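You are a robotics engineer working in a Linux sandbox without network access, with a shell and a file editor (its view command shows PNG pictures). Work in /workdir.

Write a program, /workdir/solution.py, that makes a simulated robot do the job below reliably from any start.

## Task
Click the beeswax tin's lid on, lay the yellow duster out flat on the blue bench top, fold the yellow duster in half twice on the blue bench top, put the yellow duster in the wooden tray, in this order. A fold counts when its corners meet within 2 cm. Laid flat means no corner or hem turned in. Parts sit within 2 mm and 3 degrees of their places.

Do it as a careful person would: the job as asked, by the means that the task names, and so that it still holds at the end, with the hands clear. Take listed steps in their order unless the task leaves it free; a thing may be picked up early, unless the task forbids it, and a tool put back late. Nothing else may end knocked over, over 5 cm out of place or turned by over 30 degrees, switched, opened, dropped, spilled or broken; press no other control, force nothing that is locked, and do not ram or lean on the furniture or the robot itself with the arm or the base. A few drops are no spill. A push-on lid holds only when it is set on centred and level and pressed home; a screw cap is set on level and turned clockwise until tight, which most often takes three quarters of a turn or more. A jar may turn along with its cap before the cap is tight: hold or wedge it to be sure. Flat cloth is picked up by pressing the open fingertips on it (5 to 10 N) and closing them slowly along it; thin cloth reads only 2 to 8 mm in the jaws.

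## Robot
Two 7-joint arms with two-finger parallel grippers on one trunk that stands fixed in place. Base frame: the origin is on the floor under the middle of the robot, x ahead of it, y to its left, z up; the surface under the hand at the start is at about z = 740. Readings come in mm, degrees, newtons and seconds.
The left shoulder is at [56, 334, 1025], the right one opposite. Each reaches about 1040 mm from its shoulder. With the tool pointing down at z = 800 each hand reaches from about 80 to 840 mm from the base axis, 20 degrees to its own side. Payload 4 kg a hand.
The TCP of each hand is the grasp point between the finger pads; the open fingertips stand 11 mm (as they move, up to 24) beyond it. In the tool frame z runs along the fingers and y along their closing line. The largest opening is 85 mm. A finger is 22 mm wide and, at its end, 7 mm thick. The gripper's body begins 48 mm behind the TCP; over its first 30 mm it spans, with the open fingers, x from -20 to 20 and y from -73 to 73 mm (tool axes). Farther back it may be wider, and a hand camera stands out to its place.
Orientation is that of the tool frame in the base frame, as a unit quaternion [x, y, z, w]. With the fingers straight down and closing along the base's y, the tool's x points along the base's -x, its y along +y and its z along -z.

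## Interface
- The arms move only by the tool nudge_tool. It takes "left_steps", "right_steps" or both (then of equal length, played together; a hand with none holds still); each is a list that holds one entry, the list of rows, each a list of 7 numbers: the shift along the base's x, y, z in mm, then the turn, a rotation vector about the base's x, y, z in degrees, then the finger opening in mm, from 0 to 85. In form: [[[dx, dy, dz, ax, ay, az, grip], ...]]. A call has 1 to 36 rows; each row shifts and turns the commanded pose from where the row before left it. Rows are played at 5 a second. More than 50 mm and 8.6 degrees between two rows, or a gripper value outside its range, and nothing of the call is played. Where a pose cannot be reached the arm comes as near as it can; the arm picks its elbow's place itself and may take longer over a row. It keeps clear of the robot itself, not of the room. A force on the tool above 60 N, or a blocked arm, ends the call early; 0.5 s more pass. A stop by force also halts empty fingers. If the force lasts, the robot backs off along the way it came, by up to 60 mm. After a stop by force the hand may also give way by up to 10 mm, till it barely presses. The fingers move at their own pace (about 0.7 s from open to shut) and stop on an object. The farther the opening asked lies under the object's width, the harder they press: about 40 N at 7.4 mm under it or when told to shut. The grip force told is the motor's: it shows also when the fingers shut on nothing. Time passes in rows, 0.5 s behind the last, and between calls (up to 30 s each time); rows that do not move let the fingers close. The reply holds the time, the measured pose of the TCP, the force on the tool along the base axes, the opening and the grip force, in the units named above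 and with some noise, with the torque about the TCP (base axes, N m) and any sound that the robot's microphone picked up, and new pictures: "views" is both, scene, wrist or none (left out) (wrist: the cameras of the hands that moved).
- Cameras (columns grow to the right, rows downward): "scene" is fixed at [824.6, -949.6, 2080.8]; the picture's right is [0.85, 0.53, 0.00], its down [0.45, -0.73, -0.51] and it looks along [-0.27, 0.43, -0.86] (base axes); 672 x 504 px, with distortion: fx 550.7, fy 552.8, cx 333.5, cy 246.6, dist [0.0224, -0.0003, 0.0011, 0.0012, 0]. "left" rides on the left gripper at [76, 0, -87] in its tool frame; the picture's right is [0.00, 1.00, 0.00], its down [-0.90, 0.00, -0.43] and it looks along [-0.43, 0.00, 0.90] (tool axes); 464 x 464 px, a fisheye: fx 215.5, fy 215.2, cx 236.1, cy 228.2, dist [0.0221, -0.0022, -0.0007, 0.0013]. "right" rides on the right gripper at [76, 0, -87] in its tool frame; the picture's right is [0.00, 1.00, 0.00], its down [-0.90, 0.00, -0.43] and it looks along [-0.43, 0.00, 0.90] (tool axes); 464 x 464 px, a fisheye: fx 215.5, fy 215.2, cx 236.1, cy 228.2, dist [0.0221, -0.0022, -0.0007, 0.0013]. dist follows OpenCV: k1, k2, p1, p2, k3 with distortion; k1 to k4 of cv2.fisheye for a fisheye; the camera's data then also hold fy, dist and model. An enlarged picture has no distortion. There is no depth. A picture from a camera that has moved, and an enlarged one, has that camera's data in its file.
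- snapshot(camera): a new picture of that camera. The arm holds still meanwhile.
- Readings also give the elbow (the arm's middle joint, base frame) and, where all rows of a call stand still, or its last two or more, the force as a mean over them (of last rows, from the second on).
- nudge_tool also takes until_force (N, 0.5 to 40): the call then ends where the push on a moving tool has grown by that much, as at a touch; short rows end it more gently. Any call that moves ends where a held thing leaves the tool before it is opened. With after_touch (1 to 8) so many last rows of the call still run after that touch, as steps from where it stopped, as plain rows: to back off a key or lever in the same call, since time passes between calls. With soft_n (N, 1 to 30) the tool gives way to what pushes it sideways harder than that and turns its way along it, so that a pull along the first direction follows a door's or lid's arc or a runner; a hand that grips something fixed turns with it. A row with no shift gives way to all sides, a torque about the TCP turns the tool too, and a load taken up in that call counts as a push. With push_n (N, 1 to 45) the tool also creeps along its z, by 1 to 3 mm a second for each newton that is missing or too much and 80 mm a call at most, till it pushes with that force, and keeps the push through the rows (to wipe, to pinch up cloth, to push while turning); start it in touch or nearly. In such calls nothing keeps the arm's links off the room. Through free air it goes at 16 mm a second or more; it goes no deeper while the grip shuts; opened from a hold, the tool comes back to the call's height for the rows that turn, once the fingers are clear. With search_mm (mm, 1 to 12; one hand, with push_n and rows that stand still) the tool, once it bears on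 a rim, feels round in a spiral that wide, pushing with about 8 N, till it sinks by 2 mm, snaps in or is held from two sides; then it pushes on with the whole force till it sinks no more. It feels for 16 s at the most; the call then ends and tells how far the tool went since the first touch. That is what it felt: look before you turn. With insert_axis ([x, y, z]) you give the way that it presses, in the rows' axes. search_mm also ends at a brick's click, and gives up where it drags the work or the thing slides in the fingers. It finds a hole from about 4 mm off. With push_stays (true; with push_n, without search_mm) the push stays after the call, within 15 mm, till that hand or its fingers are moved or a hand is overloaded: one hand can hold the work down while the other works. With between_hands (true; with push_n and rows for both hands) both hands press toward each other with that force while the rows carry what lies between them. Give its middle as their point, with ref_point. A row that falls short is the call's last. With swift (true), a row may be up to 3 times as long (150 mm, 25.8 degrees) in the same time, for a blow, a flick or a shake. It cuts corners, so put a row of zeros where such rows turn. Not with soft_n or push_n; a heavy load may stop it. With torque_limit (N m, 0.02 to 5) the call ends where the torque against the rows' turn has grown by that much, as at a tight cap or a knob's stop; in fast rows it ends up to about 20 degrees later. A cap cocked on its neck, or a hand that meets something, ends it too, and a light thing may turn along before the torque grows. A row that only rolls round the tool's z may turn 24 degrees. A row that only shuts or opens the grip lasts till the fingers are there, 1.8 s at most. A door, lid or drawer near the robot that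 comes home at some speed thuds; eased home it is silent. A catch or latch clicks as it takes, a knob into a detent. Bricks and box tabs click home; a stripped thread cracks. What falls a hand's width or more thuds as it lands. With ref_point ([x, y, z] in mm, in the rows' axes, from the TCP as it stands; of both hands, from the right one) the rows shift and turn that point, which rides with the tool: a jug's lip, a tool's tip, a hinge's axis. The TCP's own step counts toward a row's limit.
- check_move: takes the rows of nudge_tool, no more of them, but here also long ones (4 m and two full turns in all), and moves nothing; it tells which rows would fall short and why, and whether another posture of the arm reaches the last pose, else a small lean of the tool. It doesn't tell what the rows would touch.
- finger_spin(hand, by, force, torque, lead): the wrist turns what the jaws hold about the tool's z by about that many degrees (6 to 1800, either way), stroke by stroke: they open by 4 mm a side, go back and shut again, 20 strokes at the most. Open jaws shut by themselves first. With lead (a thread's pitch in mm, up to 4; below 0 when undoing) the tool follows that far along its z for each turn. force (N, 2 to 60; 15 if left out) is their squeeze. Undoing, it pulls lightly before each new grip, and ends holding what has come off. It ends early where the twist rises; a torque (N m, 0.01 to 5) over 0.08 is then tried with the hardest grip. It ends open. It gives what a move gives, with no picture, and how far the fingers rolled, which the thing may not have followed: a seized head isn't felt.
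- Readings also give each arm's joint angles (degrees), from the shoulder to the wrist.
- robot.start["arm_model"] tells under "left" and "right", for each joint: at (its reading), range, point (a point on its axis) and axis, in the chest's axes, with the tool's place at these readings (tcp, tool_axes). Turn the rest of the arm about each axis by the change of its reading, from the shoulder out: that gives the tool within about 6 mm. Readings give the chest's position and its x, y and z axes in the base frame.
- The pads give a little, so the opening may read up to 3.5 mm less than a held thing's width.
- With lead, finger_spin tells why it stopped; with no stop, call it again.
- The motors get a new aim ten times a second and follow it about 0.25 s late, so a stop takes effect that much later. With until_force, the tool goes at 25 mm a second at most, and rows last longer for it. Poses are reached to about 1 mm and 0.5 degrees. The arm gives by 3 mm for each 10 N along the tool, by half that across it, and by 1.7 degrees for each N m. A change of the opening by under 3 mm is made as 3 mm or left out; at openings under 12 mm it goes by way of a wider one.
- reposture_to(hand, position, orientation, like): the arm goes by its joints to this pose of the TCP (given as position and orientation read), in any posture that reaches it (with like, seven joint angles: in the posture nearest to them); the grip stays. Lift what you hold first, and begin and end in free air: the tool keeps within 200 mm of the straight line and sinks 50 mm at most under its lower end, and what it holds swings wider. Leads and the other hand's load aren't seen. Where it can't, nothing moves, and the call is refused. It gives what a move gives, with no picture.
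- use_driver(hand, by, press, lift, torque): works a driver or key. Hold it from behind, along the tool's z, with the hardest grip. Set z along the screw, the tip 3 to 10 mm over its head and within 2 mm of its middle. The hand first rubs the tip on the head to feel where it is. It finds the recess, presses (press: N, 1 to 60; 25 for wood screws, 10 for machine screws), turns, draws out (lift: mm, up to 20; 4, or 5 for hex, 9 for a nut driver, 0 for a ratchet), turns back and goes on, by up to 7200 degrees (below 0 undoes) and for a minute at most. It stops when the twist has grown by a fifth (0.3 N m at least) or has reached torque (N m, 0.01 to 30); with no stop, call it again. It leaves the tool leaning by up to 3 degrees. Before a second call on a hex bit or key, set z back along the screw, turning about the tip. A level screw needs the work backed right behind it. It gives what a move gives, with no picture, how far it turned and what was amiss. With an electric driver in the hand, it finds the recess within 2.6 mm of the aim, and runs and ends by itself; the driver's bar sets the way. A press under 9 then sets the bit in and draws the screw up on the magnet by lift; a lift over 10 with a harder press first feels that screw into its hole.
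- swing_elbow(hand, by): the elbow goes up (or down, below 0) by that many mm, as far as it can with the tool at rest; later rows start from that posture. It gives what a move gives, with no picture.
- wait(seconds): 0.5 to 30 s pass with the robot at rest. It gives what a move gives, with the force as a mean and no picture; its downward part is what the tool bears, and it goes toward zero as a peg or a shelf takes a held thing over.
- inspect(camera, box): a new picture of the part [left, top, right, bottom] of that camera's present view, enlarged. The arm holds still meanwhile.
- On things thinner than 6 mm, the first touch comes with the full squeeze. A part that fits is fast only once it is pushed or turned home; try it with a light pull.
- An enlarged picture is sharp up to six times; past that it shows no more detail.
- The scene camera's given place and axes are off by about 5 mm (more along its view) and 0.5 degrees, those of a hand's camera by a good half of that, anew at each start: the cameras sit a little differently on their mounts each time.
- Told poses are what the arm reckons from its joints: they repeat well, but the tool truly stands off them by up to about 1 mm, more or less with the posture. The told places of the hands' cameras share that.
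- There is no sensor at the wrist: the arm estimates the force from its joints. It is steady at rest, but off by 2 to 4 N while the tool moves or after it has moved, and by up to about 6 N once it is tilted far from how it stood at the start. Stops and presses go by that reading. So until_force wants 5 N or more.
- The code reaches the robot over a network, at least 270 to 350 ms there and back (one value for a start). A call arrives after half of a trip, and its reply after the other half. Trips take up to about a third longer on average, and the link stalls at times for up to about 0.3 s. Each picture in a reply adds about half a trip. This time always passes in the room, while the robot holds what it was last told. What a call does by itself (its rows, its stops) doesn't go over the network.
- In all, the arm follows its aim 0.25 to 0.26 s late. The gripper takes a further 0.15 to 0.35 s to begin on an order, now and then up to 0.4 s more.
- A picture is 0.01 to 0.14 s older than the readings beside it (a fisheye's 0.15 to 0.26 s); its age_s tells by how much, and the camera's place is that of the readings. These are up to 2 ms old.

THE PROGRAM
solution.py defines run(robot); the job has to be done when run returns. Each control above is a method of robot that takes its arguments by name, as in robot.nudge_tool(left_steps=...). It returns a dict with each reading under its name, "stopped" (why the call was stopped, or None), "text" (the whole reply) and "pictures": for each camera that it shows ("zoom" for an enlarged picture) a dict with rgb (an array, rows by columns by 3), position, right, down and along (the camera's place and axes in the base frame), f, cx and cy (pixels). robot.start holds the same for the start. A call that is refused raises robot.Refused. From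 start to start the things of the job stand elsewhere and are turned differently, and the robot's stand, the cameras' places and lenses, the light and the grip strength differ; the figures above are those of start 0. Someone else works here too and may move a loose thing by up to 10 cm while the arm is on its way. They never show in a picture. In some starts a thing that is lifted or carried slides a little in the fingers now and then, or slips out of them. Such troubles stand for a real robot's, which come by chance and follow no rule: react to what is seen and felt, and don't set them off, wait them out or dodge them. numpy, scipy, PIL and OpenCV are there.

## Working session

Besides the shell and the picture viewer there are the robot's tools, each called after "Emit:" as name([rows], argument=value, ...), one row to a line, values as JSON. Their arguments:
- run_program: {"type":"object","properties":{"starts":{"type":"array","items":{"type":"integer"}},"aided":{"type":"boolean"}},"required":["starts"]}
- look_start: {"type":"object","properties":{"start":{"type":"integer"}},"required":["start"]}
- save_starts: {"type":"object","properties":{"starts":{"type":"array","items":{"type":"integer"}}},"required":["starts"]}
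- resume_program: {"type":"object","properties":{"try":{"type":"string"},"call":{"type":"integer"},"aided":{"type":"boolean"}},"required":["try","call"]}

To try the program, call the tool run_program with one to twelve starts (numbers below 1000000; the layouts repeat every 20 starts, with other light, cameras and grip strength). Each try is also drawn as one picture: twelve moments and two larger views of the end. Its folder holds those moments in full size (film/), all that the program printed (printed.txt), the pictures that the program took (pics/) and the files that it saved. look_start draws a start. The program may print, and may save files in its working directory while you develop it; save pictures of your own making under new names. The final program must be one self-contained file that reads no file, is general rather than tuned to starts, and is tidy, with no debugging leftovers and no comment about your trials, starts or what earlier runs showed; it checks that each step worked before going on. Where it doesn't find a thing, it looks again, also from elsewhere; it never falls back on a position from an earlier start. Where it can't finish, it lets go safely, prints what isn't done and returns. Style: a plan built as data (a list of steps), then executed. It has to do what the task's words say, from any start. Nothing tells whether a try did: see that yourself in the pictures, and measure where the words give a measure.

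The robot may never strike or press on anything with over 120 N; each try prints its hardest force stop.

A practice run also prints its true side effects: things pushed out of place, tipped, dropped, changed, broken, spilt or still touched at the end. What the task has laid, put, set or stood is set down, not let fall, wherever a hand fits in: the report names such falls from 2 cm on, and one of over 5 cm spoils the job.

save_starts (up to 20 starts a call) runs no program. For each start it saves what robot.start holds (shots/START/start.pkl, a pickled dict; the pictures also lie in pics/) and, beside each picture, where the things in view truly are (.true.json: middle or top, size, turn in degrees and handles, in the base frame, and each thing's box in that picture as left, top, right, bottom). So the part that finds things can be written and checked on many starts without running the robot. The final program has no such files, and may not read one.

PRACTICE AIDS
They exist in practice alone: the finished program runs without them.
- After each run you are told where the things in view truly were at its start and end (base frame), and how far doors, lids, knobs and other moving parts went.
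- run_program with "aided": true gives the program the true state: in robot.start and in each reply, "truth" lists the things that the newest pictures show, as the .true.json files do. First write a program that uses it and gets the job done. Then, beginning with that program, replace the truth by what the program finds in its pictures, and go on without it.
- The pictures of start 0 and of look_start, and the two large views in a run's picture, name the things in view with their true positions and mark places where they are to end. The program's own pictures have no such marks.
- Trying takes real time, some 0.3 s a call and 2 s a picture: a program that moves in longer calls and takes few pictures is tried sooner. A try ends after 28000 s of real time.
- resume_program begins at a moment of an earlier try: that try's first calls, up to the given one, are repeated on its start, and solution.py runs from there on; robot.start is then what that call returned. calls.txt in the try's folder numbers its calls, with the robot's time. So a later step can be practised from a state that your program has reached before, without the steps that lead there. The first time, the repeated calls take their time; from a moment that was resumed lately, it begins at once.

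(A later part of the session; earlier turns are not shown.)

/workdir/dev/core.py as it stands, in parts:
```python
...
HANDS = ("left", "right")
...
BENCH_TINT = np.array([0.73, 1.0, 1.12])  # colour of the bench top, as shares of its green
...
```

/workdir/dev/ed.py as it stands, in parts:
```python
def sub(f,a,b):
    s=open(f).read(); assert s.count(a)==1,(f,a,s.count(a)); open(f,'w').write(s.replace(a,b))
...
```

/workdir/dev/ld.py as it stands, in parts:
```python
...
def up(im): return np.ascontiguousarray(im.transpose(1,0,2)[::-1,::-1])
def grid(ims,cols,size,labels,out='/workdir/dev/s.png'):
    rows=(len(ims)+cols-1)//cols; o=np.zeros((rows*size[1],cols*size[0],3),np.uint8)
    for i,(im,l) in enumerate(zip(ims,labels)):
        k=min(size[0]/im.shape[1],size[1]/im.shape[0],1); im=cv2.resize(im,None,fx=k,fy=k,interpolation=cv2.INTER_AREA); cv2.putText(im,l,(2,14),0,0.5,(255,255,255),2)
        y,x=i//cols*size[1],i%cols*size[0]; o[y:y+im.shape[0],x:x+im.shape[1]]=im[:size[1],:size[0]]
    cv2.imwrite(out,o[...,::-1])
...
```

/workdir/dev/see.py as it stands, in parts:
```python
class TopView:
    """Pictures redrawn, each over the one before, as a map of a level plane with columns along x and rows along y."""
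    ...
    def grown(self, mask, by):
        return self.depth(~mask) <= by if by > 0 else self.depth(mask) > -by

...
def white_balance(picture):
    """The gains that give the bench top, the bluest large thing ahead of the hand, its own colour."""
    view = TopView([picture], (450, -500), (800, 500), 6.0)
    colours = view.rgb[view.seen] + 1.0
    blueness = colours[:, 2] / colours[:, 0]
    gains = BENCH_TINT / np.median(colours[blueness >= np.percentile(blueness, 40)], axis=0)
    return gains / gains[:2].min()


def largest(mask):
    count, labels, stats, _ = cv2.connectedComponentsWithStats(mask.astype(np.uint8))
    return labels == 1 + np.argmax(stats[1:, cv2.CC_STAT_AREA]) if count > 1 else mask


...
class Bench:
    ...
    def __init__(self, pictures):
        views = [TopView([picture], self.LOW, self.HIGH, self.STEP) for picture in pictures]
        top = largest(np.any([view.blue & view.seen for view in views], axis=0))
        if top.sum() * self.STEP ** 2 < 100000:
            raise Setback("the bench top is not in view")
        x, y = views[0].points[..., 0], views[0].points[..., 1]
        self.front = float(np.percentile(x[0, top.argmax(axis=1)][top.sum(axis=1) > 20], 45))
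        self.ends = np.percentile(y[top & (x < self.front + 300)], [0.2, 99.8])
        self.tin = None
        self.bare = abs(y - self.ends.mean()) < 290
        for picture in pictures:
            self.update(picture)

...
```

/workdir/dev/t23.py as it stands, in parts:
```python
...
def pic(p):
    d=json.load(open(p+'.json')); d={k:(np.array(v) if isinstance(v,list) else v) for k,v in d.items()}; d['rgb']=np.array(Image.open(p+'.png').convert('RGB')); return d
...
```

```bash
cd /workdir/dev; cat job.py
```

```text
# ---------------------------------------------------------------- the robot at its bench

class Station(Arms):
    """The arms with their cameras, and what these have seen of the bench."""

    def __init__(self, robot):
        super().__init__(robot)
        self.bench = None
        self.camera_error = {}
        self.gains = {hand: np.ones(3) for hand in HANDS}

    def corrected(self, hand, picture):
        error = self.pose(hand).rotation().apply(self.camera_error.get(hand, np.zeros(3)))
        rgb = np.clip(picture["rgb"] * self.gains[hand], 0, 255).astype(np.uint8)
        return dict(picture, rgb=rgb, position=picture["position"] - error)

    def snapshot(self, hand):
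        return self.corrected(hand, self.call("snapshot", camera=hand)["pictures"][hand])

    def enlarge(self, hand, picture, points):
        pixels = project(picture, points)
        middle, half = (pixels.max(axis=0) + pixels.min(axis=0)) / 2, np.ptp(pixels, axis=0).max() / 2 + 2
        box = np.clip([*(middle - half), *(middle + half)], 0, len(picture["rgb"]) - 1)
        return self.corrected(hand, self.call("inspect", camera=hand, box=[int(edge) for edge in box])["pictures"]["zoom"])

    def view_from(self, hand, pose):
        """A picture from a pose, with the other hand out of the way."""
        self.move({hand: [pose], other(hand): [parked(other(hand))]}, 300, 16)
        return self.snapshot(hand)

    def reposture(self, hand, pose):
        self.call("reposture_to", hand=hand, position=pose.tcp().tolist(), orientation=pose.rotation().as_quat().tolist(), like=POSTURE)

    def unwind(self):
        """Bring back an arm whose joints have crept towards their ends."""
        for hand in HANDS:
            first, _, third = self.state[hand + "_joint angles"][:3]
            if abs(first) > 100 or abs(third) > 65:
                self.move({hand: [parked(hand)] for hand in HANDS}, 300, 16)
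                self.reposture(hand, parked(hand))

    def overview(self, hand, place):
        self.opening[hand] = 85.0
        self.unwind()
        picture = self.view_from(hand, look_pose(hand, place, 300.0))
        self.bench.update(picture)
        return picture

    def survey(self, _):
        """Bring both arms to a posture with room for the wrists, and map the bench."""
        for hand, y in (("left", 380.0), ("right", -300.0)):
            self.reposture(hand, Pose(np.array([350.0, y, 1010.0]), 0.0, np.zeros(2)))
            self.gains[hand] *= white_balance(self.snapshot(hand))
        self.bench = Bench([self.snapshot(hand) for hand in HANDS])
        self.overview("right", self.bench.spot(280, 0))

    def calibrate(self, hand, place, height, locate):
        """Find how a camera sits on its mount: its error turns with the hand, while a thing stays put."""
        if hand in self.camera_error:
            return
        axes, places = [], []
        for turn in (85, 0, -85):
            places.append(locate(self.view_from(hand, look_pose(hand, place, height, [turn]))))
            axes.append(np.c_[np.eye(2), self.pose(hand).rotation().as_matrix()[:2, :2]])
        solution = np.linalg.lstsq(np.vstack(axes), np.ravel(places), rcond=None)[0]
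        if abs(np.vstack(axes) @ solution - np.ravel(places)).max() > 1.5:
            raise Setback("something moved while the camera was being checked")
        self.camera_error[hand] = np.r_[solution[2:], 0.0]

    def make_safe(self):
        """Set down whatever is held, on the bench, and lift the open hands."""
        holding = [hand for hand in HANDS if self.opening[hand] < self.gap(hand) - 1.5]
        if holding and max(self.height(hand) for hand in holding) > 20:
            now = {hand: self.pose(hand) for hand in holding}
            middle = np.mean([pose.tip[:2] for pose in now.values()], axis=0)
            spots = middle + np.mgrid[-400:401:20, -400:401:20].reshape(2, -1).T
            spot = min(spots, key=lambda spot: norm(spot - middle) + 20 * sum(
                max(70 - self.bench.clearance(pose.tip[:2] + spot - middle), 0) for pose in now.values()))
            now = {hand: pose.shifted(np.r_[spot - middle, max(BENCH + 45 - pose.tip[2], 0)]) for hand, pose in now.items()}
            self.play(self.rows({hand: [pose] for hand, pose in now.items()}, 120.0, 8.0))
            self.lower({hand: free_pose(hand, above(pose.tip, 0), pose.yaw) for hand, pose in now.items()})
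        for hand in holding:
            self.stay([hand], 1, min(self.gap(hand) + 25, 85.0))
        low = [hand for hand in HANDS if self.height(hand) < 120]
        if low:
            self.lift(low, 110)


class Tin:
    """The beeswax tin and its lid; the left hand's work."""

    HAND = "left"

    def __init__(self, station):
        self.station = station
        self.shut = False

    def look(self):
        """The places of the tin and the lid, unless the tin is shut."""
        station, found = self.station, {}
        for back, aside in ((140, 330), (200, 160), (140, 470), (330, 330), (200, -100)):
            if self.shut or len(found) == 2:
                return found
            spot = station.bench.spot(back, aside)
            for disc in find_discs(station.overview(self.HAND, spot), station.bench, spot, (LID + TIN) / 2, 420.0):
                found.setdefault("lid" if disc.lettered else "tin", disc.place)
        return found

    def middle(self, picture, near, height):
        box = [above(near + heading(angle) * 38, height) for angle in range(0, 360, 45)]
        return disc_middle(self.station.enlarge(self.HAND, picture, np.array(box)), near, height)

    def pick_out(self, picture, near, height, lettered):
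        for disc in find_discs(picture, self.station.bench, near, height, 160.0):
            if disc.lettered == lettered:
                return disc.place
        raise Setback("the tin or its lid is not where it was seen")

    def sight(self, place, height, lettered):
        """The exact middle of the lid or the tin, seen from close above, and the picture."""
        for _ in range(4):
            picture = self.station.view_from(self.HAND, look_pose(self.HAND, place, height + 15))
            place, aimed = self.pick_out(picture, place, height, lettered), place
            if norm(place - aimed) < 5:
                return self.middle(picture, place, height), picture
        raise Setback("the tin or its lid does not stay put")

    def upright(self, place, height):
        return Pose(above(place, height), self.station.pose(self.HAND).yaw, np.zeros(2))

    def seat(self, picture):
        """Where the lid seems to sit in the jaws, in the hand's own axes."""
        pose = self.station.pose(self.HAND)
        offset = self.middle(picture, pose.tip[:2], pose.tip[2] - BENCH + LID + 1) - pose.tip[:2]
        return pose.rotation().inv().apply(np.r_[offset, 0.0])

    def take_lid(self, place, top):
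        station, hand = self.station, self.HAND
        station.opening[hand] = 78.0
        station.move({hand: [self.upright(place, top + 15)]})
        station.lower({hand: self.upright(place, top - LID - 1)})
        if station.height(hand) > top - LID + 1:
            raise Setback("the fingers met something on their way to the lid")
        station.stay([hand], 2, 50.0)
        if not 55 < station.gap(hand) < 64:
            raise Setback("the jaws missed the lid")

    def set_lid(self, place):
        station, hand = self.station, self.HAND
        station.sounds = ""
        station.move({hand: [self.upright(place, TIN + 14)]})
        station.move({hand: [self.upright(place, TIN + 7)]}, 60)
        station.lower({hand: self.upright(place, TIN - 14)}, 6.0)
        station.stay([hand], 8, push_n=20)
        station.stay([hand], 1, 74.0)
        station.lift([hand], 35)

    def press_home(self, place):
        """Press the lid's middle with the shut fingertips; returns how high its top then is."""
        station, hand = self.station, self.HAND
        station.opening[hand] = 0.0
        station.move({hand: [self.upright(station.pose(hand).tip, 52), self.upright(place, 52)]}, 60)
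        station.lower({hand: self.upright(place, SHUT_TIN - 5)}, 6.0)
        station.stay([hand], 10, push_n=36)
        top = station.height(hand)
        station.lift([hand], 35)
        station.opening[hand] = 85.0
        return top

    def close(self, found):
        station, hand = self.station, self.HAND
        if "lid" not in found:
            raise Setback("the lid is nowhere to be seen")
        if "tin" in found:
            station.calibrate(hand, found["lid"], 120.0, lambda picture: self.middle(
                picture, self.pick_out(picture, found["lid"], LID, True), LID))
            self.take_lid(self.sight(found["lid"], LID, True)[0], LID)
            seat = self.seat(station.snapshot(hand))
            station.lift([hand], 40)
            tin, picture = self.sight(found["tin"], TIN, False)
            if norm(self.seat(picture) - seat) > 4 or station.gap(hand) < 55:
                raise Setback("the lid slid in the jaws")
            self.set_lid(tin)
            found["lid"] = tin
        lid = self.sight(found["lid"], SHUT_TIN + 4, True)[0]
        top = self.press_home(lid)
        if -2 < top - SHUT_TIN < (1.8 if "snap" in station.sounds else 0.9):
            self.shut, station.bench.tin = True, lid
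        elif top > SHUT_TIN:
            self.take_lid(self.sight(lid, top, True)[0], top)
            station.lift([hand], 15)
            raise Setback("the lid did not go home")


class Laundry:
    """The duster, from its heap to the tray."""

    def __init__(self, station):
        self.station = station
        self.place = None       # where the duster was last seen or laid
        self.seen = None        # how it looked, as long as it has not been touched since
        self.picture = None     # the whole picture that showed it
        self.tray = None
        self.used = []          # places where it has just been held
        self.shares = []        # how open it was before each move towards flat
        self.last = None        # "slid in" or "smoothed", if that was the last move
        self.chance = np.random.default_rng(0)

    # -------- looking

    def search(self):
        bench = self.station.bench
        spots = [bench.spot(back, aside) for back, aside in ((150, 0), (330, 0), (200, -330), (200, 330), (40, 0))]
        for spot in spots if self.place is None else [self.place] + spots:
            hand = "left" if spot[1] > -240 else "right"
            picture = self.station.overview(hand, spot)
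            with contextlib.suppress(Setback):
                return hand, spot, picture, Duster(TopView([picture], spot - 450, spot + 450, 2.0), bench)
        raise Lost("the duster is nowhere to be seen")

    def look(self):
        """The duster as it lies now, seen from straight above."""
        station = self.station
        if self.seen is not None:
            return self.seen
        for _ in range(3):
            hand, spot, picture, rough = self.search()
            self.place = (rough.outline.min(axis=0) + rough.outline.max(axis=0)) / 2
            if norm(self.place - spot) < 80:
                break
        count = 1 if np.ptp(rough.outline, axis=0).max() < 260 else 4
        spots = rough.view.points[rough.view.grown(rough.mask, 16)]
        sector = (np.degrees(np.arctan2(*(spots - self.place).T[::-1])) - station.pose(hand).yaw) % 360 * count // 360
        pictures = [station.enlarge(hand, picture, np.c_[part, np.full(len(part), BENCH)])
                    for part in (spots[sector == index] for index in range(count)) if len(part) > 50]
        self.picture = picture
        self.seen = Duster(TopView([picture] + pictures, spots.min(axis=0) - 35, spots.max(axis=0) + 35), station.bench)
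        return self.seen

    def has_moved(self, duster, hand):
        """Whether a hand that hovers over the duster sees it lie otherwise than it was seen."""
        before = duster.view
        now = TopView([self.station.snapshot(hand)], before.low, before.points[-1, -1] + before.step / 2, before.step)
        near = now.seen & (norm(now.points - now.eye[:2]) < 170)
        gone = now.blue & before.grown(duster.mask, -12)
        come = now.yellow & before.blue & ~before.grown(duster.mask, 30)
        return (near & (gone | come)).sum() * now.step ** 2 > 500

    def find_tray(self):
        station = self.station
        spots = [station.bench.spot(back, aside) for back, aside in ((150, -390), (250, -300), (150, -480))]
        for spot in spots if self.tray is None else [self.tray.centre] + spots:
            tray = find_tray(station.overview("right", spot), spot)
            if tray.match > 0.55:
                self.tray = tray
                return tray
        raise Setback("the tray is nowhere to be seen")

    def is_flat(self, duster):
        return self.last == "smoothed" and duster.lies_open() and duster.worst_corner()[0] < 9

    def is_folded(self, duster, spread=SPREAD_ON_BENCH):
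        return duster.folded_twice() and (duster.corner_spread() < spread or self.station.state["time"] > PATIENCE)

    def is_put_away(self, duster):
        tray = find_tray(self.picture, duster.centre)
        return tray.match > 0.45 and duster.lies_in(tray) and self.is_folded(duster, SPREAD_IN_TRAY)

    # -------- handling

    def first_possible(self, carries):
        self.seen = None
        for carry in itertools.islice(carries, 14):
            route = [{hand: pose.shifted(UP * 90) for hand, pose in carry.poses.items()}, carry.poses, *carry.route]
            if self.station.can_move({hand: [poses.get(hand, parked(hand)) for poses in route] for hand in HANDS}):
                return carry
        raise Setback("the hands cannot get at the duster")

    def press_on(self, carry, duster):
        """Bring the open fingertips down on the duster, making sure that it still lies as it was seen."""
        station, poses = self.station, carry.poses
        station.opening.update({hand: bite.opening for hand, bite in carry.bites.items()})
        paths = {hand: [poses[hand].shifted(UP * by) if hand in poses else parked(hand) for by in (90, 36)] for hand in HANDS}
        station.move(paths, [300, 200], 16)
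        if duster.area > 0.6 * DUSTER ** 2 or duster.is_packet():
            if any(self.has_moved(duster, hand) for hand in poses):
                raise Setback("the duster has been moved")
        station.lower(poses, 10.0)
        station.stay(poses, 5, push_n=PRESS)
        if max(station.height(hand) for hand in poses) > 22:
            raise Setback("something hard lies under the fingers")

    def pinch(self, carry, duster, thickest=26.0, firm=False):
        """Press the open fingertips on the cloth and close them along it. Jaws that have stopped early
        shut once more, just clear of the bench."""
        station, bites = self.station, carry.bites
        self.press_on(carry, duster)
        station.opening.update(dict.fromkeys(bites, 0.0))
        station.play({hand: [[*(bite.way * bite.opening * bite.lead * share), 0.1 * sway, 0, 0, 0, 0]
                             for share, sway in ((0.35, 1), (0.35, -1), (0.2, 1), (0.08, -1), (0.02, 1), (0, -1))]
                      for hand, bite in bites.items()}, push_n=PRESS)
        if max(station.gap(hand) for hand in bites) > 20:
            station.stay(bites, 4, push_n=PRESS)
        station.play({hand: [[0, 0, 4 + 0.3 * PRESS, 0, 0, 0, 0], [0] * 7] for hand in bites})
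        for _ in range(2):
            weak = [hand for hand in bites if station.squeeze(hand) < max(8, 0.8 * station.strongest * firm)]
            if weak:
                station.opening.update({hand: max(station.gap(hand) + 0.5, 4.0) for hand in weak})
                station.stay(weak)
                station.stay(weak, 1, 0.0)
        if not all(1.0 < station.gap(hand) < thickest for hand in bites):
            station.opening.update({hand: station.gap(hand) + 25 for hand in bites})
            station.stay(bites)
            raise Setback("the pinch did not take the cloth well")

    def follow(self, route):
        """Carry cloth along a route. If a hand loses its hold, the rest is set down without leaving the bench."""
        station, lead = self.station, next(iter(route[0]))
        for _ in range(5):
            if min(station.gap(hand) for hand in route[0]) < 1.0:
                route = [poses for poses in route[:-1] if poses[lead].tip[0] > station.bench.front + 40] + route[-1:]
            corners = [station.pose(lead).tip] + [poses[lead].tip for poses in route]
            reply = station.play(station.rows({hand: [poses[hand] for poses in route] for hand in route[0]}, 180.0, 12.0))
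            if "left the tool" not in (reply["stopped"] or ""):
                break
            here = station.pose(lead).tip
            route = route[np.argmin([norm(here - a) + norm(here - b) - norm(a - b) for a, b in zip(corners, corners[1:])]):]
        if reply["stopped"]:
            raise Setback(reply["stopped"])

    def stretch(self, carry):
        """Draw the hands apart until the cloth between them is taut; returns whether it became so."""
        station = self.station
        carry.width = WIDEST
        station.play(station.rows({hand: [pose] for hand, pose in carry.poses_at(*carry.hung).items()}, 12.0, 8.0), until_force=6.0)
        width = norm(station.pose("left").tip - station.pose("right").tip)
        carry.width = max(width - 10, NARROWEST)
        return width < WIDEST - 4

    def set_down(self, carry):
        """Follow the route, then open the fingers and draw them off forward, so that the ridge between them lies down."""
        station = self.station
        self.place, self.used = carry.goal, [pose.tip[:2] for pose in carry.route[-1].values()]
        self.follow(carry.route)
        station.opening.update({hand: station.gap(hand) + 20 for hand in carry.bites})
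        station.stay(carry.bites)
        station.move({hand: [station.pose(hand).shifted(np.r_[carry.ahead * 34, 10])] for hand in carry.bites}, 80)
        station.lift(carry.bites)

    # -------- the steps

    def spreading_carries(self, duster, y):
        """Carries that open the duster further, the most promising first. The longer it has not opened, the more they vary."""
        bench, share = self.station.bench, duster.area / DUSTER ** 2
        self.shares.append(share)
        gains = np.diff(np.maximum.accumulate(self.shares), prepend=0) > 0.03
        stale = len(gains) - 1 - np.flatnonzero(gains)[-1]
        tips = list(tip_bites(duster, bench, self.used, SHALLOW if stale % 2 else 46.0))
        dog_eared = self.last and duster.hemmed.mean() > 0.92 and stale % 3 < 2
        pairs = []
        for promise, bites, width in [*hem_pairs(duster, bench), *tip_pairs(duster, tips)] if share > 0.33 else []:
            if dog_eared and min(norm(bite.point - duster.worst_corner()[1]) for bite in bites) < 120:
                promise += 220 * (width > WHOLE_HEM)
            pairs.append((promise + 12 * min(stale, 4) * self.chance.normal(), bites, width))
        for promise, bites, width in sorted(pairs, key=lambda pair: -pair[0])[:7]:
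            if promise > 110 + 15 * (stale % 4) * (share < 0.75):
                yield from hang_carries(bench, y, bites, width, share > NEARLY_OPEN)
        flip = share > 0.4 and duster.inner_hem.sum() < 250
        singles = sorted(itertools.chain(*tips), key=lambda entry: -entry[0] - 0.4 * norm(entry[1].point - duster.centre))
        middle = duster.view.points[ndimage.maximum_position(duster.depth)]
        for bite in [bite for _, bite in singles[:4]] + [Bite(middle, heading(90), 44.0, 0.0)]:
            yield from single_carries(bench, bite, flip)

    def slide_in(self, duster):
        station = self.station
        carry = self.first_possible(draw_in(duster, station.bench))
        self.press_on(carry, duster)
        self.place, self.last = carry.goal, "slid in"
        paths = {hand: [station.pose(hand).shifted(pose.tip - carry.poses[hand].tip)] for hand, pose in carry.route[0].items()}
        station.play(station.rows(paths, 60.0, 8.0), push_n=5)
        station.lift(carry.bites)

    def smooth(self, duster):
        """Lay down any corner that stands up, which does not show from above."""
        station = self.station
        self.seen, self.last = None, "smoothed"
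        station.opening.update(dict.fromkeys(HANDS, 14.0))
        for high, low, *skim in corner_strokes(duster):
            station.move({hand: [high[hand], low[hand]] for hand in HANDS}, [300, 200], 16)
            for poses in skim:
                station.lower(poses)
            station.stay(HANDS, 3, push_n=PRESS)
            station.lift(HANDS)

    def spread(self, duster):
        """One move towards a flat duster."""
        bench, y = self.station.bench, lane(self.station.bench)
        if duster.overhangs(bench) and self.last != "slid in":
            return self.slide_in(duster)
        if duster.lies_open() and self.last != "smoothed":
            return self.smooth(duster)
        carry = self.first_possible(self.spreading_carries(duster, y))
        self.used += [bite.point for bite in carry.bites.values()]
        self.last = None
        self.pinch(carry, duster)
        if len(carry.bites) == 2:
            self.follow(carry.route)
            taut = self.stretch(carry) if carry.width < WIDEST - 25 else carry.width < WIDEST + 8
            square = taut and carry.width > WHOLE_HEM and duster.area > NEARLY_OPEN * DUSTER ** 2
            carry.route = [carry.poses_at(*carry.hung)]
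            (lay_forward if square else lay_back)(carry, bench, y)
        self.set_down(carry)

    def fold(self, duster, carries, **grip):
        self.shares, self.last = [], None
        carry = self.first_possible(carries(duster, self.station.bench))
        self.pinch(carry, duster, **grip)
        self.set_down(carry)

    def fold_once(self, duster):
        self.fold(duster, first_folds, thickest=8.0)

    def fold_again(self, duster):
        self.fold(duster, second_folds, thickest=18.0, firm=True)

    def put_away(self, duster):
        carry = self.first_possible(tray_carries(duster, self.find_tray()))
        self.pinch(carry, duster, firm=True)
        self.set_down(carry)


# ---------------------------------------------------------------- the plan

Step = namedtuple("Step", "goal look done ready act tries")


def make_plan(station):
    """Each step looks; if it is done the next follows, if it cannot begin the one before is taken up again."""
    tin, laundry = Tin(station), Laundry(station)

    def always(_):
        return True

    return [
        Step("find the bench", lambda: station.bench, bool, always, station.survey, 3),
        Step("click the tin's lid on", tin.look, lambda _: tin.shut, always, tin.close, 8),
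        Step("lay the duster out flat", laundry.look, laundry.is_flat, always, laundry.spread, 64),
        Step("fold the duster in half", laundry.look, Duster.folded_once, laundry.is_flat, laundry.fold_once, 12),
        Step("fold the duster in half again", laundry.look, laundry.is_folded, Duster.folded_once, laundry.fold_again, 12),
        Step("put the duster in the tray", laundry.look, laundry.is_put_away, laundry.is_folded, laundry.put_away, 10),
    ]


def run(robot):
    station = Station(robot)
    plan = make_plan(station)
    tries = [0] * len(plan)
    index = 0
    while index < len(plan):
        step = plan[index]
        try:
            sight = step.look()
            if step.done(sight):
                index += 1
            elif not step.ready(sight):
                index -= 1
            elif tries[index] >= step.tries:
                break
            else:
                step.act(sight)
                tries[index] += 1
        except (Setback, robot.Refused) as trouble:
            print(f"{step.goal}: {trouble}")
            tries[index] += 1
            with contextlib.suppress(Setback, robot.Refused):
                station.make_safe()
            if tries[index] > step.tries:
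                break
        except Lost as trouble:
            print(f"{step.goal}: {trouble}")
            break
    with contextlib.suppress(Setback, robot.Refused):
        station.move({hand: [parked(hand)] for hand in HANDS})
    print("Not done: " + "; ".join(step.goal for step in plan[index:]) if plan[index:] else "Done.")
```

```bash
cd /workdir/dev; cat dbg.py big.py t27.py mk.sh draw.py; cat mock.py
```

```text
# ======== development only
import os, pickle, time, inspect as _insp, traceback
np.set_printoptions(precision=1, suppress=True, linewidth=200)
LOG=open('log.txt','w'); TRUTH={}; COUNT=[0,0]; LAST={}
def log(*a): print(*a,file=LOG,flush=True)
def cloth():
    t=TRUTH.get('yellow duster')
    if t and 'own_corners' in t:
        c=np.array(t['own_corners']); d=[int(round(norm(c[i]-c[j]))) for i,j in ((0,1),(1,2),(2,3),(3,0),(0,2),(1,3))]
        log('   cloth',c.astype(int).tolist(),'top',t['top_z'],'open',t['lies_open'],'DIST',d)
_call=Arms.call
def _logged(self,control,**kw):
    for t in self.state.get('truth') or []: TRUTH.setdefault(t['name'],t)
    who=next((f.function for f in _insp.stack(0)[1:] if f.function not in ('call','play','move','stay','can_move','lower','lift','<lambda>','<listcomp>','<dictcomp>')),'')
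    COUNT[1]+=1
    rep=_call(self,control,**kw); L=self.state
    for t in rep.get('truth') or []: TRUTH[t['name']]=t
    if control=='check_move': log('   check:',' | '.join(l[:200] for l in rep['text'].split('\n') if not l.startswith(('left_','right_','chest','time'))))
    elif control in ('snapshot','inspect'): LAST[control]=next(iter(rep['pictures'].values()))
    else:
        log(f"[{who}] t={L['time']} #{COUNT[1]} real={time.time()%10000:.0f}",*[f"{h[0]}:{L[h+'_position']} F{L[h+'_force']} T{L[h+'_ft_torque']} g{L[h+'_finger_gap']}/{L[h+'_grip_force']}" for h in HANDS],*[np.round(L[h+'_joint angles']).astype(int) for h in HANDS])
        for l in rep.get('text','').split('\n'):
            if not l.startswith(('left_','right_','chest','time')) and l.strip() and 'allow a turn' not in l: log('     >',l[:260])
    return rep
Arms.call=_logged
def frame(im,size=560):
    k=min(1,size/max(im.shape[:2])); im=cv2.resize(im,None,fx=k,fy=k); o=np.zeros((size,size,3),np.uint8); o[:im.shape[0],:im.shape[1]]=im; return o
def hook(cls,name,after=None,before=None):
    f=getattr(cls,name)
    def g(self,*a,**k):
        if before:
            try: before(self,*a,**k)
            except Exception: log(traceback.format_exc())
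        r=f(self,*a,**k)
        if after:
            try: after(self,r,*a,**k)
            except Exception: log(traceback.format_exc())
        return r
    setattr(cls,name,g)
_tv=TopView.__init__
def _tvi(self,pictures,*a,**k): _tv(self,pictures,*a,**k); self._src=(pictures,a,k)
TopView.__init__=_tvi
def _look(self,D):
    if D is LAST.get('D'): return
    LAST['D']=D; c=D.corners(); COUNT[0]+=1; LAST['n']=f'x{COUNT[0]:03d}_look'
    log('   SEEN %s #%d area %.2f hemmed %.2f flaps %s flat %d once %d twice %d'%(LAST['n'],COUNT[1],D.area/DUSTER**2,D.hemmed.mean(),[int(norm(a-b)) for a,b in D.flaps()],D.lies_open(),D.folded_once(),D.folded_twice()),norm(c-np.roll(c,1,0)),c.ravel()); cloth()
    if D.area<0.33*DUSTER**2: log('   SPREAD %.0f'%min(D.corner_spread(),999))
    b=self.station.bench
    pickle.dump((D.view._src,dict(front=b.front,ends=b.ends,tin=b.tin,bare=b.bare,distances=b.distances),dict(TRUTH)),open(LAST['n']+'.pkl','wb'))
    cv2.imwrite(LAST['n']+'.png',frame(draw(D))[...,::-1])
hook(Laundry,'look',_look)
def _carry(self,c,_):
    log('   CARRY',LAST.get('kind'),'turn %.0f width %.0f'%(c.turn,c.width or 0),*[f'{h} bite {b.point} az {azimuth(b.way):.0f} yaw {c.poses[h].yaw:.0f} lean {c.poses[h].lean} -> {c.route[-1][h].tip} yaw {c.route[-1][h].yaw:.0f};' for h,b in c.bites.items()])
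    cv2.imwrite(LAST['n']+'.png',frame(draw(LAST['D'],[(b.span()[0],b.span()[-1]) for b in c.bites.values()]))[...,::-1])
    LAST['carry']=c
hook(Laundry,'first_possible',_carry)
SPY=[False,0]
def spy(L,tag):
    if not SPY[0]: return
    st=L.station; c=LAST['carry']; m=np.mean([st.pose(h).tip for h in c.bites],axis=0); m[2]=(m[2]+BENCH)/2
    u=project(st.robot.start['pictures']['scene'] if 'scene' in st.robot.start['pictures'] else SCENE[0],m); w=75 if max(norm(o) for o in c.offsets.values())>100 else 55
    box=[int(v) for v in np.clip([u[0]-w,u[1]-w*.75,u[0]+w,u[1]+w*.75],0,[671,503,671,503])]
    im=st.call('inspect',camera='scene',box=box)['pictures']['zoom']['rgb']; SPY[1]+=1
    cv2.imwrite(f"{LAST['n'][:4]}_s{SPY[1]:02d}_{tag}.jpg",im[...,::-1]); log('   SPY',tag); cloth()
SCENE=[]
def wrist(L):
    if LAST.get('kind')=='fold_again':
        st=L.station; pickle.dump(({h:st.snapshot(h) for h in HANDS},{h:tuple(st.pose(h)) for h in HANDS},dict(TRUTH)),open(LAST['n'][:4]+'_wrist.pk','wb'))
hook(Laundry,'pinch',lambda s,r,*a,**k: (spy(s,'pinch'),wrist(s)))
hook(Laundry,'follow',lambda s,r,*a: spy(s,'landed'))
for name in ('fold_once','fold_again','put_away','spread','slide_in'):
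    hook(Laundry,name,None,lambda s,*a,name=name: (SPY.__setitem__(0,name in SPIED),LAST.__setitem__('kind',name)))
SPIED=['fold_again','put_away']
hook(Laundry,'stretch',lambda s,r,c: log('   STRETCH taut',r,'width %.0f'%c.width))
hook(Laundry,'set_down',None,lambda s,c,*a: log('   LAY','forward' if c.ahead[0]<-.99 and len(c.bites)==2 else 'other'))
hook(Station,'reposture',lambda s,r,h,p: log('   REPOSTURE',h))
hook(Laundry,'has_moved',lambda s,r,*a: log('   MOVED?',r))
hook(Laundry,'find_tray',lambda s,r: log('   TRAY',r,TRUTH.get('duster tray')))
hook(Laundry,'is_put_away',lambda s,r,D: log('   IN TRAY',r))
def tt(n): return (TRUTH.get(n) or {}).get('centre'),(TRUTH.get(n) or {}).get('tilt')
hook(Tin,'look',lambda s,r: log('   TINLOOK',r,'true',tt('beeswax tin'),tt('beeswax lid')))
hook(Tin,'sight',lambda s,r,p,h,l: log('   SIGHT lettered',l,r[0],'true',tt('beeswax lid' if l else 'beeswax tin')))
hook(Tin,'seat',lambda s,r,p: log('   SEAT',r))
hook(Tin,'press_home',lambda s,r,p: log('   TOP',r))
hook(Station,'calibrate',lambda s,r,h,*a: log('   CALIB',h,s.camera_error.get(h)))
hook(Station,'survey',lambda s,r,_: log('   BENCH',s.bench.front,s.bench.ends,TRUTH.get('blue bench top')))
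hook(Station,'make_safe',None,lambda s: log('   SETBACK',traceback.format_exc().strip().split('\n')[-1]))
class Cap(Exception): pass
CAP=[1e9]
_run=run
def _capped(self):
    if self.station.state['time']>CAP[0]: raise Cap()
def caphook(name):
    f=getattr(Laundry,name)
    def g(self,*a,**k): _capped(self); return f(self,*a,**k)
    setattr(Laundry,name,g)
caphook('spread')
hook(Laundry,'put_away',lambda s,r,D: spy(s,'end'))
def run(robot):
    try: _run(robot)
    except Cap: print('CAP')
    except Exception: print(traceback.format_exc()); log(traceback.format_exc())
CAP[0]=440
SPREAD[0]=34
SPIED.append('fold_once')
_mp=make_plan
def stroke(L,which,by,press):
    D=L.look(); st=L.station; edges=D.edges()
    last=max(range(4),key=lambda i: edges[i-1].hemmed+edges[i].hemmed)
    trail,side=sorted((edges[last],edges[last-1]),key=lambda e:-e.inward@L.last_way)
    A=np.array([trail.inward,side.inward]); corner=np.linalg.solve(A,[trail.inward@trail.middle,side.inward@side.middle])
    point=corner+trail.inward*48+side.inward*48
    shift=(trail if which=='len' else side).inward*by
    hand='right' if point[1]<60 else 'left'
    bite=Bite(point,side.inward if which=='len' else trail.inward,30.0,0.0)
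    c=Carry({hand:bite},0.0); c.route=[c.poses]; LAST['kind']='stroke'; LAST['carry']=c; L.seen=None
    log('   STROKE',which,by,press,'shift',shift,'at',point,'trail',trail.inward,'side',side.inward)
    L.press_on(c,D,press)
    st.play(st.rows({hand:[st.pose(hand).shifted(np.r_[shift,0])]},20.0,8.0),push_n=press)
    st.lift([hand],50)
    L.look()
def make_plan(st):
    import re
    p=_mp(st); L=p[2].look.__self__; T=p[1].look.__self__; log(os.getcwd())
    m=re.search(r'start(\d+)',os.getcwd()); n=int(m.group(1)) if m else int(abs(st.robot.start['right_position'][0])*10)
    press=[3.5,8.0][n%2]
    def calib(found):
        st.calibrate('left',found['lid'],120.0,lambda picture: T.middle(picture,T.pick_out(picture,found['lid'],LID,True),LID)); T.shut=True
    def away(D):
        if D.corner_spread()>15:
            L.last_way=heading(0)
            stroke(L,'len',-10,press); stroke(L,'side',10,press); D=L.look()
            if not D.folded_twice(): return
        L.put_away(D)
        L.last_way=heading(L.tray.yaw-90)
        stroke(L,'len',-14,press); stroke(L,'side',-10,press); stroke(L,'len',10,11.5-press); stroke(L,'side',10,11.5-press)
        raise Cap()
    if n%4: p[1]=p[1]._replace(act=calib)
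    p[2]=p[2]._replace(tries=99)
    p[5]=p[5]._replace(act=away,tries=2)
    return p
from t23 import *
np.set_printoptions(precision=2)
done=set(); out=[]
for d in sorted(glob.glob('/workdir/runs/04[2-9]_start*')):
    n=d.split('start')[-1]
    if n in done: continue
    done.add(n); ps=sorted(glob.glob(d+'/pics/*.png')); P=[]; G=[]
    for h in HANDS:
        p=pic([p for p in ps if p.endswith(h+'.png')][1][:-4]); g=white_balance(p); G.append(g); p['rgb']=np.clip(p['rgb']*g,0,255).astype(np.uint8); P.append(p)
    B=Bench(P); _,_,T=pickle.load(open(sorted(glob.glob(d+'/x*look.pkl'))[0],'rb')); t=T['blue bench top']['top']
    print(n,G[0],G[1],'f%.0f'%(B.front-t[0]+290),np.round(B.ends-t[1]-[-590,590]))
#!/bin/bash
cd /workdir/dev; cat "$@" > ../solution.py
def draw(D,marks=()):
    v=D.view; im=v.rgb.copy(); px=lambda p:tuple(int(a) for a in np.round((np.asarray(p)[:2]-v.low)/v.step))
    im[D.seams&~D.red]=(255,0,255)
    for h in D.hems():
        r=h.points; n=np.array([across(unit(b-a)) for a,b in zip(r[:-1],r[1:])])*-6
        cv2.polylines(im,[np.array([px(p) for p in r[1:]+n])],False,(255,255,255),2)
    for p,l in D.hem_corners: cv2.line(im,px(p),px(p-heading(l.mean())*20),(0,255,0),3)
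    for p,q in marks: cv2.line(im,px(p),px(q),(0,0,0),2); cv2.circle(im,px(q),5,(0,0,0),2)
    im=np.ascontiguousarray(im.transpose(1,0,2)[::-1,::-1])
    c=D.corners(); cv2.putText(im,f'{D.area/DUSTER**2:.2f} {D.hemmed.mean():.2f} {D.lies_open():d}{D.folded_once():d}{D.folded_twice():d} '+' '.join(f'{a:.0f}' for a in norm(c-np.roll(c,1,0))),(5,im.shape[0]-8),0,0.7,(255,255,255),2)
    return im
from ld import *
class Fake:
    class Refused(Exception): pass
    def __init__(s,pic):
        s.pic=pic; s.start={'time':0}; s.p={}; s.g={}; s.n=0
        for h in HANDS: q=parked(h); s.p[h]=[q.tcp(),q.rotation()]; s.g[h]=85
        s.start=s.rep()
    def rep(s,**k):
        r={'stopped':None,'text':'','time':s.n*.2,'pictures':{'left':s.pic,'right':s.pic,'zoom':s.pic}}
        for h in HANDS: r.update({h+'_position':s.p[h][0].copy(),h+'_orientation':s.p[h][1].as_quat(),h+'_finger_gap':max(s.g[h],2.4),h+'_grip_force':20,h+'_joint angles':[0]*7})
        return r
    def nudge_tool(s,**k):
        for h in HANDS:
            for r in k.get(h+'_steps',[[]])[0]:
                assert k.get('swift') or norm(r[:3])<=50 and norm(r[3:6])<=8.6,r
                assert not(k.get('swift') and 'push_n' in k)
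                s.p[h]=[s.p[h][0]+r[:3],Rotation.from_rotvec(r[3:6],degrees=True)*s.p[h][1]]; s.g[h]=r[6]
        s.n+=len(next(v for a,v in k.items() if 'steps' in a)[0])+5
        if V: print('    ',*[f'{h} {s.p[h][0]} g{s.g[h]:.0f}' for h in HANDS],{a:v for a,v in k.items() if 'steps' not in a})
        return s.rep()
    def check_move(s,**k):
        assert all(len(v[0])<=36 for v in k.values()); return s.rep()
    def snapshot(s,**k): return s.rep()
V=1
def go(spec,act):
    f=files(spec)[0]; D,B,T=ld(f); R=Fake(D.view._src[0][0] if hasattr(D.view,'_src') else pickle.load(open(f,'rb'))[0][0][0]); st=Station(R); st.bench=B; L=Laundry(st)
    t=T['duster tray']; L.tray=Tray(np.array(t['top'][:2]),t['yaw']+90,1); L.find_tray=lambda:L.tray; L.has_moved=lambda *a:False
    fp=L.first_possible
    def show(cs):
        c=fp(cs); L.c=c; return c
    L.first_possible=show
    print('==',spec,act,B.front,L.tray.centre); getattr(L,act)(D); print('  time',R.n*.2)
    for ps in [L.c.poses]+L.c.route: print('  ',*[f'{h} {p.tip} y{p.yaw:.0f} l{p.lean} o{overreach(h,p.tip,p.lean):.0f}' for h,p in ps.items()])
if __name__=='__main__':
    V=0
    go('043_start13:15','spread'); go('043_start0:6','fold_once'); go('043_start0:7','fold_again'); go('043_start19:12','fold_again'); go('043_start1:8','fold_again'); go('042_start1:20','put_away'); go('042_start13:15','put_away')
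```

```bash
cd /workdir/dev; cat t23.py ld.py; ls ../shots | head -50; ls ../runs | tail -30; python3 t27.py
```

```text
from ld import *
import json
from PIL import Image
def pic(p):
    d=json.load(open(p+'.json')); d={k:(np.array(v) if isinstance(v,list) else v) for k,v in d.items()}; d['rgb']=np.array(Image.open(p+'.png').convert('RGB')); return d
if __name__=='__main__':
    ims=[]
    for r in sys.argv[1:]:
        ps=sorted(glob.glob(f'/workdir/runs/{r}/pics/*.png'))[3:6]
        for p in ps:
            P=pic(p[:-4]); v=TopView([P],(100,-700),(700,700),2.0); im=v.rgb.copy(); im2=im.copy(); im2[v.blue&v.seen]=(0,0,255); ims+= [up(im),up(im2)]
    grid(ims,2,(700,300),['']*len(ims))
import sys,glob,pickle,time; sys.path.insert(0,'/workdir')
from solution import *
np.set_printoptions(precision=0, suppress=True, linewidth=200)
def ld(f):
    (pics,a,k),b,T=pickle.load(open(f,'rb'))
    B=Bench.__new__(Bench); B.__dict__.update(b); B.view=TopView([pics[0]],Bench.LOW,Bench.HIGH,Bench.STEP)
    return Duster(TopView(pics,*a,**k),B),B,T
def files(*specs):
    f=[]
    for r in specs:
        r,*rg=r.split(':'); g=sorted(glob.glob(f'/workdir/runs/{r}/x*look.pkl'))
        f+=[g[int(i)-1] for i in rg[0].split(',')] if len(rg)==1 else g[int(rg[0])-1:int(rg[1])] if rg else g
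    return f
def up(im): return np.ascontiguousarray(im.transpose(1,0,2)[::-1,::-1])
def grid(ims,cols,size,labels,out='/workdir/dev/s.png'):
    rows=(len(ims)+cols-1)//cols; o=np.zeros((rows*size[1],cols*size[0],3),np.uint8)
    for i,(im,l) in enumerate(zip(ims,labels)):
        k=min(size[0]/im.shape[1],size[1]/im.shape[0],1); im=cv2.resize(im,None,fx=k,fy=k,interpolation=cv2.INTER_AREA); cv2.putText(im,l,(2,14),0,0.5,(255,255,255),2)
        y,x=i//cols*size[1],i%cols*size[0]; o[y:y+im.shape[0],x:x+im.shape[1]]=im[:size[1],:size[0]]
    cv2.imwrite(out,o[...,::-1])
def lab(f): return f.split('/')[-2].split('start')[-1]+':'+f.split('/')[-1][1:4]
0
1
10
11
12
13
14
15
16
17
18
19
2
3
4
5
6
7
8
9
044_start30
044_start31
044_start33
044_start34
044_start35
044_start38
045_start40
045_start41
045_start42
045_start43
045_start44
045_start45
045_start46
045_start47
045_start48
045_start49
045_start50
045_start51
046_start52
046_start53
046_start54
046_start55
046_start56
046_start57
046_start58
046_start59
046_start60
046_start61
046_start62
046_start63
0 [1.   1.01 1.04] [1.   1.   1.04] f-8 [-6.  6.]
1 [1.   1.01 1.04] [1.   1.03 1.1 ] f-8 [-8.  8.]
10 [1.03 1.   0.95] [1.02 1.   0.97] f-6 [-14.   6.]
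11 [1.   1.02 1.02] [1.04 1.   0.98] f-8 [ 0. 12.]
13 [1.   1.02 1.06] [1.   1.04 1.06] f-8 [4. 8.]
14 [1.01 1.   0.99] [1.08 1.   1.01] f-10 [-18.  10.]
18 [1.06 1.   0.95] [1.03 1.   0.97] f-6 [-2. 10.]
19 [1.01 1.   1.02] [1.   1.05 1.09] f-12 [-8. 10.]
2 [1.02 1.   1.  ] [1.08 1.   0.96] f-6 [-6. 10.]
3 [1.05 1.   0.95] [1.03 1.   0.96] f-10 [-4. 12.]
4 [1.   1.02 1.05] [1.   1.01 1.02] f-12 [-6. 10.]
8 [1.   1.06 1.14] [1.   1.   1.05] f-12 [-8.  8.]
12 [1.02 1.   0.97] [1.01 1.   0.95] f-8 [-2.  6.]
16 [1.01 1.   0.99] [1.   1.01 1.02] f-6 [-8.  4.]
17 [1.   1.02 1.01] [1.03 1.   0.96] f-6 [0. 4.]
5 [1.01 1.   0.97] [1.01 1.   0.98] f-4 [-10.  14.]
6 [1.02 1.   1.  ] [1.   1.08 1.31] f-206 [-124.    4.]
9 [1.04 1.   1.  ] [1.01 1.   1.01] f-12 [-2.  6.]
23 [1.04 1.   1.  ] [1.03 1.   0.99] f-6 [-12.   4.]
24 [1.01 1.   1.02] [1.   1.   1.02] f-8 [-10.   6.]
25 [1.02 1.   1.  ] [1.   1.02 1.07] f-8 [-10.   2.]
26 [1.   1.   0.99] [1.   1.12 1.34] f-202 [-120.    4.]
27 [1.   1.   1.02] [1.   1.01 1.02] f-4 [-4.  4.]
28 [1.05 1.   0.97] [1.01 1.   0.98] f-8 [-4.  8.]
30 [1.01 1.   1.03] [1.   1.07 1.16] f-10 [ 2. 10.]
31 [1. 1. 1.] [1.06 1.   0.95] f-4 [-4.  4.]
33 [1.04 1.   0.97] [1.   1.   0.95] f-8 [0. 8.]
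34 [1.   1.   1.01] [1.   1.04 1.11] f-10 [-6.  6.]
35 [1.   1.09 1.17] [1.   1.05 1.1 ] f-14 [-8. 12.]
38 [1.   1.01 0.98] [1.   1.01 0.99] f-6 [58. 10.]
40 [1. 1. 1.] [1.   1.03 1.05] f-4 [-6. 10.]
41 [1.   1.   0.98] [1.   1.05 1.16] f-149 [-12.   8.]
42 [1.03 1.   1.01] [1.03 1.   1.01] f-10 [-10.   6.]
43 [1.   1.03 1.06] [1.   1.01 1.01] f-6 [-4.  4.]
44 [1.   1.03 1.02] [1.   1.05 1.05] f-8 [-2.  6.]
45 [1.   1.02 1.03] [1.   1.01 1.09] f-8 [-2.  2.]
46 [1.   1.05 1.15] [1.   1.06 1.22] f-194 [-64.   8.]
47 [1.   1.03 1.05] [1.   1.05 1.09] f-8 [8. 8.]
48 [1.   1.04 1.05] [1.04 1.   0.96] f-12 [-12.   8.]
49 [1.   1.04 1.1 ] [1.01 1.   1.04] f-12 [-8. 10.]
50 [1.01 1.   1.01] [1.   1.11 1.19] f-6 [-2. 10.]
51 [1.05 1.   0.97] [1. 1. 1.] f-8 [0. 8.]
52 [1.02 1.   0.94] [1.02 1.   1.01] f-8 [-6.  6.]
53 [1.   1.   0.97] [1.   1.07 1.09] f-12 [4. 4.]
54 [1.   1.   1.01] [1.   1.02 1.11] f-6 [-14.  10.]
55 [1.   1.02 1.06] [1.   1.05 1.09] f-10 [-8.  8.]
56 [1.   1.   1.02] [1.   1.03 1.11] f-10 [-8.  4.]
57 [1.   1.   1.03] [1.01 1.   1.01] f-14 [-4. 12.]
58 [1.01 1.   1.01] [1. 1. 1.] f-6 [-2.  2.]
59 [1.   1.04 1.  ] [1.   1.   0.97] f-8 [-6.  6.]
60 [1.05 1.   0.96] [1.27 1.   0.88] f-47 [-6.  6.]
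61 [1.01 1.   1.02] [1.   1.02 1.09] f-8 [0. 4.]
62 [1.01 1.   1.02] [1.   1.05 1.1 ] f-10 [-6. 10.]
63 [1.   1.03 1.04] [1.01 1.   0.99] f-10 [-12.  12.]
```

```bash
cd /workdir/dev; cat > t28.py <<'E'
from t23 import *
ims=[];L=[]
for n in sys.argv[1:]:
    d=sorted(glob.glob(f'/workdir/runs/04[2-9]_start{n}'))[0]; ps=sorted(glob.glob(d+'/pics/*.png'))
    for h in HANDS:
        p=pic([p for p in ps if p.endswith(h+'.png')][1][:-4])
        v=TopView([p],(100,-800),(1100,800),4.0); im=v.rgb.copy(); ims.append(up(im)); L.append(n+h)
        im=im.copy(); im[v.blue&v.seen]=(0,0,255); ims.append(up(im)); L.append('')
grid(ims,4,(400,250),L)
E
python3 t28.py 6 26 41 46 60
```

```text
(no output)
```

View /workdir/dev/s.png

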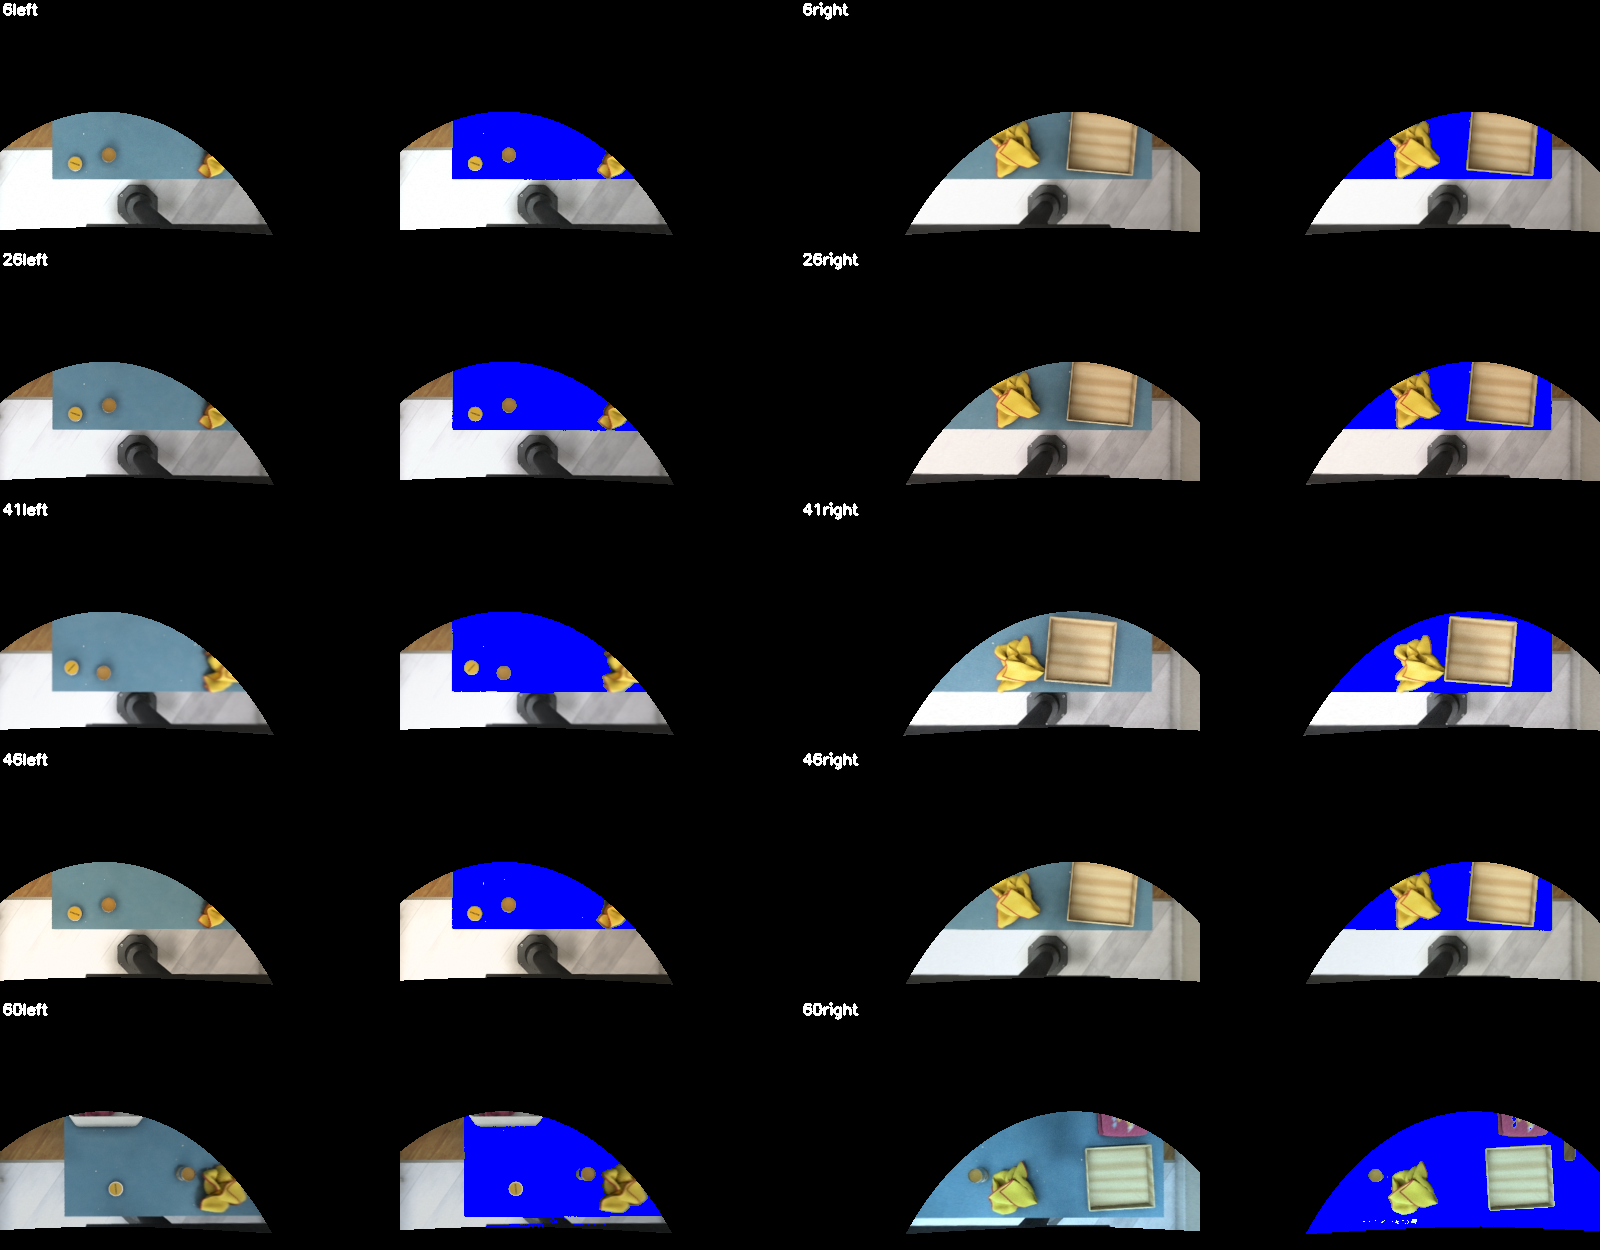

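```bash
cd /workdir/dev; cat ed.py; cat > e5.py <<'E'
from ed import *
sub('see.py','''    colours = view.rgb[view.seen] + 1.0
    blueness = colours[:, 2] / colours[:, 0]
    gains = BENCH_TINT / np.median(colours[blueness >= np.percentile(blueness, 40)], axis=0)
''','''    colours = view.rgb[view.seen & (view.rgb.max(axis=-1) > 50)] + 1.0
    blueness = colours[:, 2] / colours[:, 0]
    gains = BENCH_TINT / np.median(colours[blueness >= 0.88 * np.percentile(blueness, 90)], axis=0)
''')
sub('see.py','''        top = largest(np.any([view.blue & view.seen for view in views], axis=0))
''','''        top = np.any([view.blue & view.seen & (view.warmth < -0.12) for view in views], axis=0)
        top = largest(views[0].grown(views[0].grown(top, -10), 10))
''')
E
grep -n "warmth =" see.py
```

```text
def sub(f,a,b):
    s=open(f).read(); assert s.count(a)==1,(f,a,s.count(a)); open(f,'w').write(s.replace(a,b))
def between(f,a,b,new):
    s=open(f).read(); i=s.index(a); j=s.index(b,i) if b else len(s); open(f,'w').write(s[:i]+new+s[j:])
26:        self.warmth = (red - blue) / (red + blue + 10) * (green > blue - 3)
```

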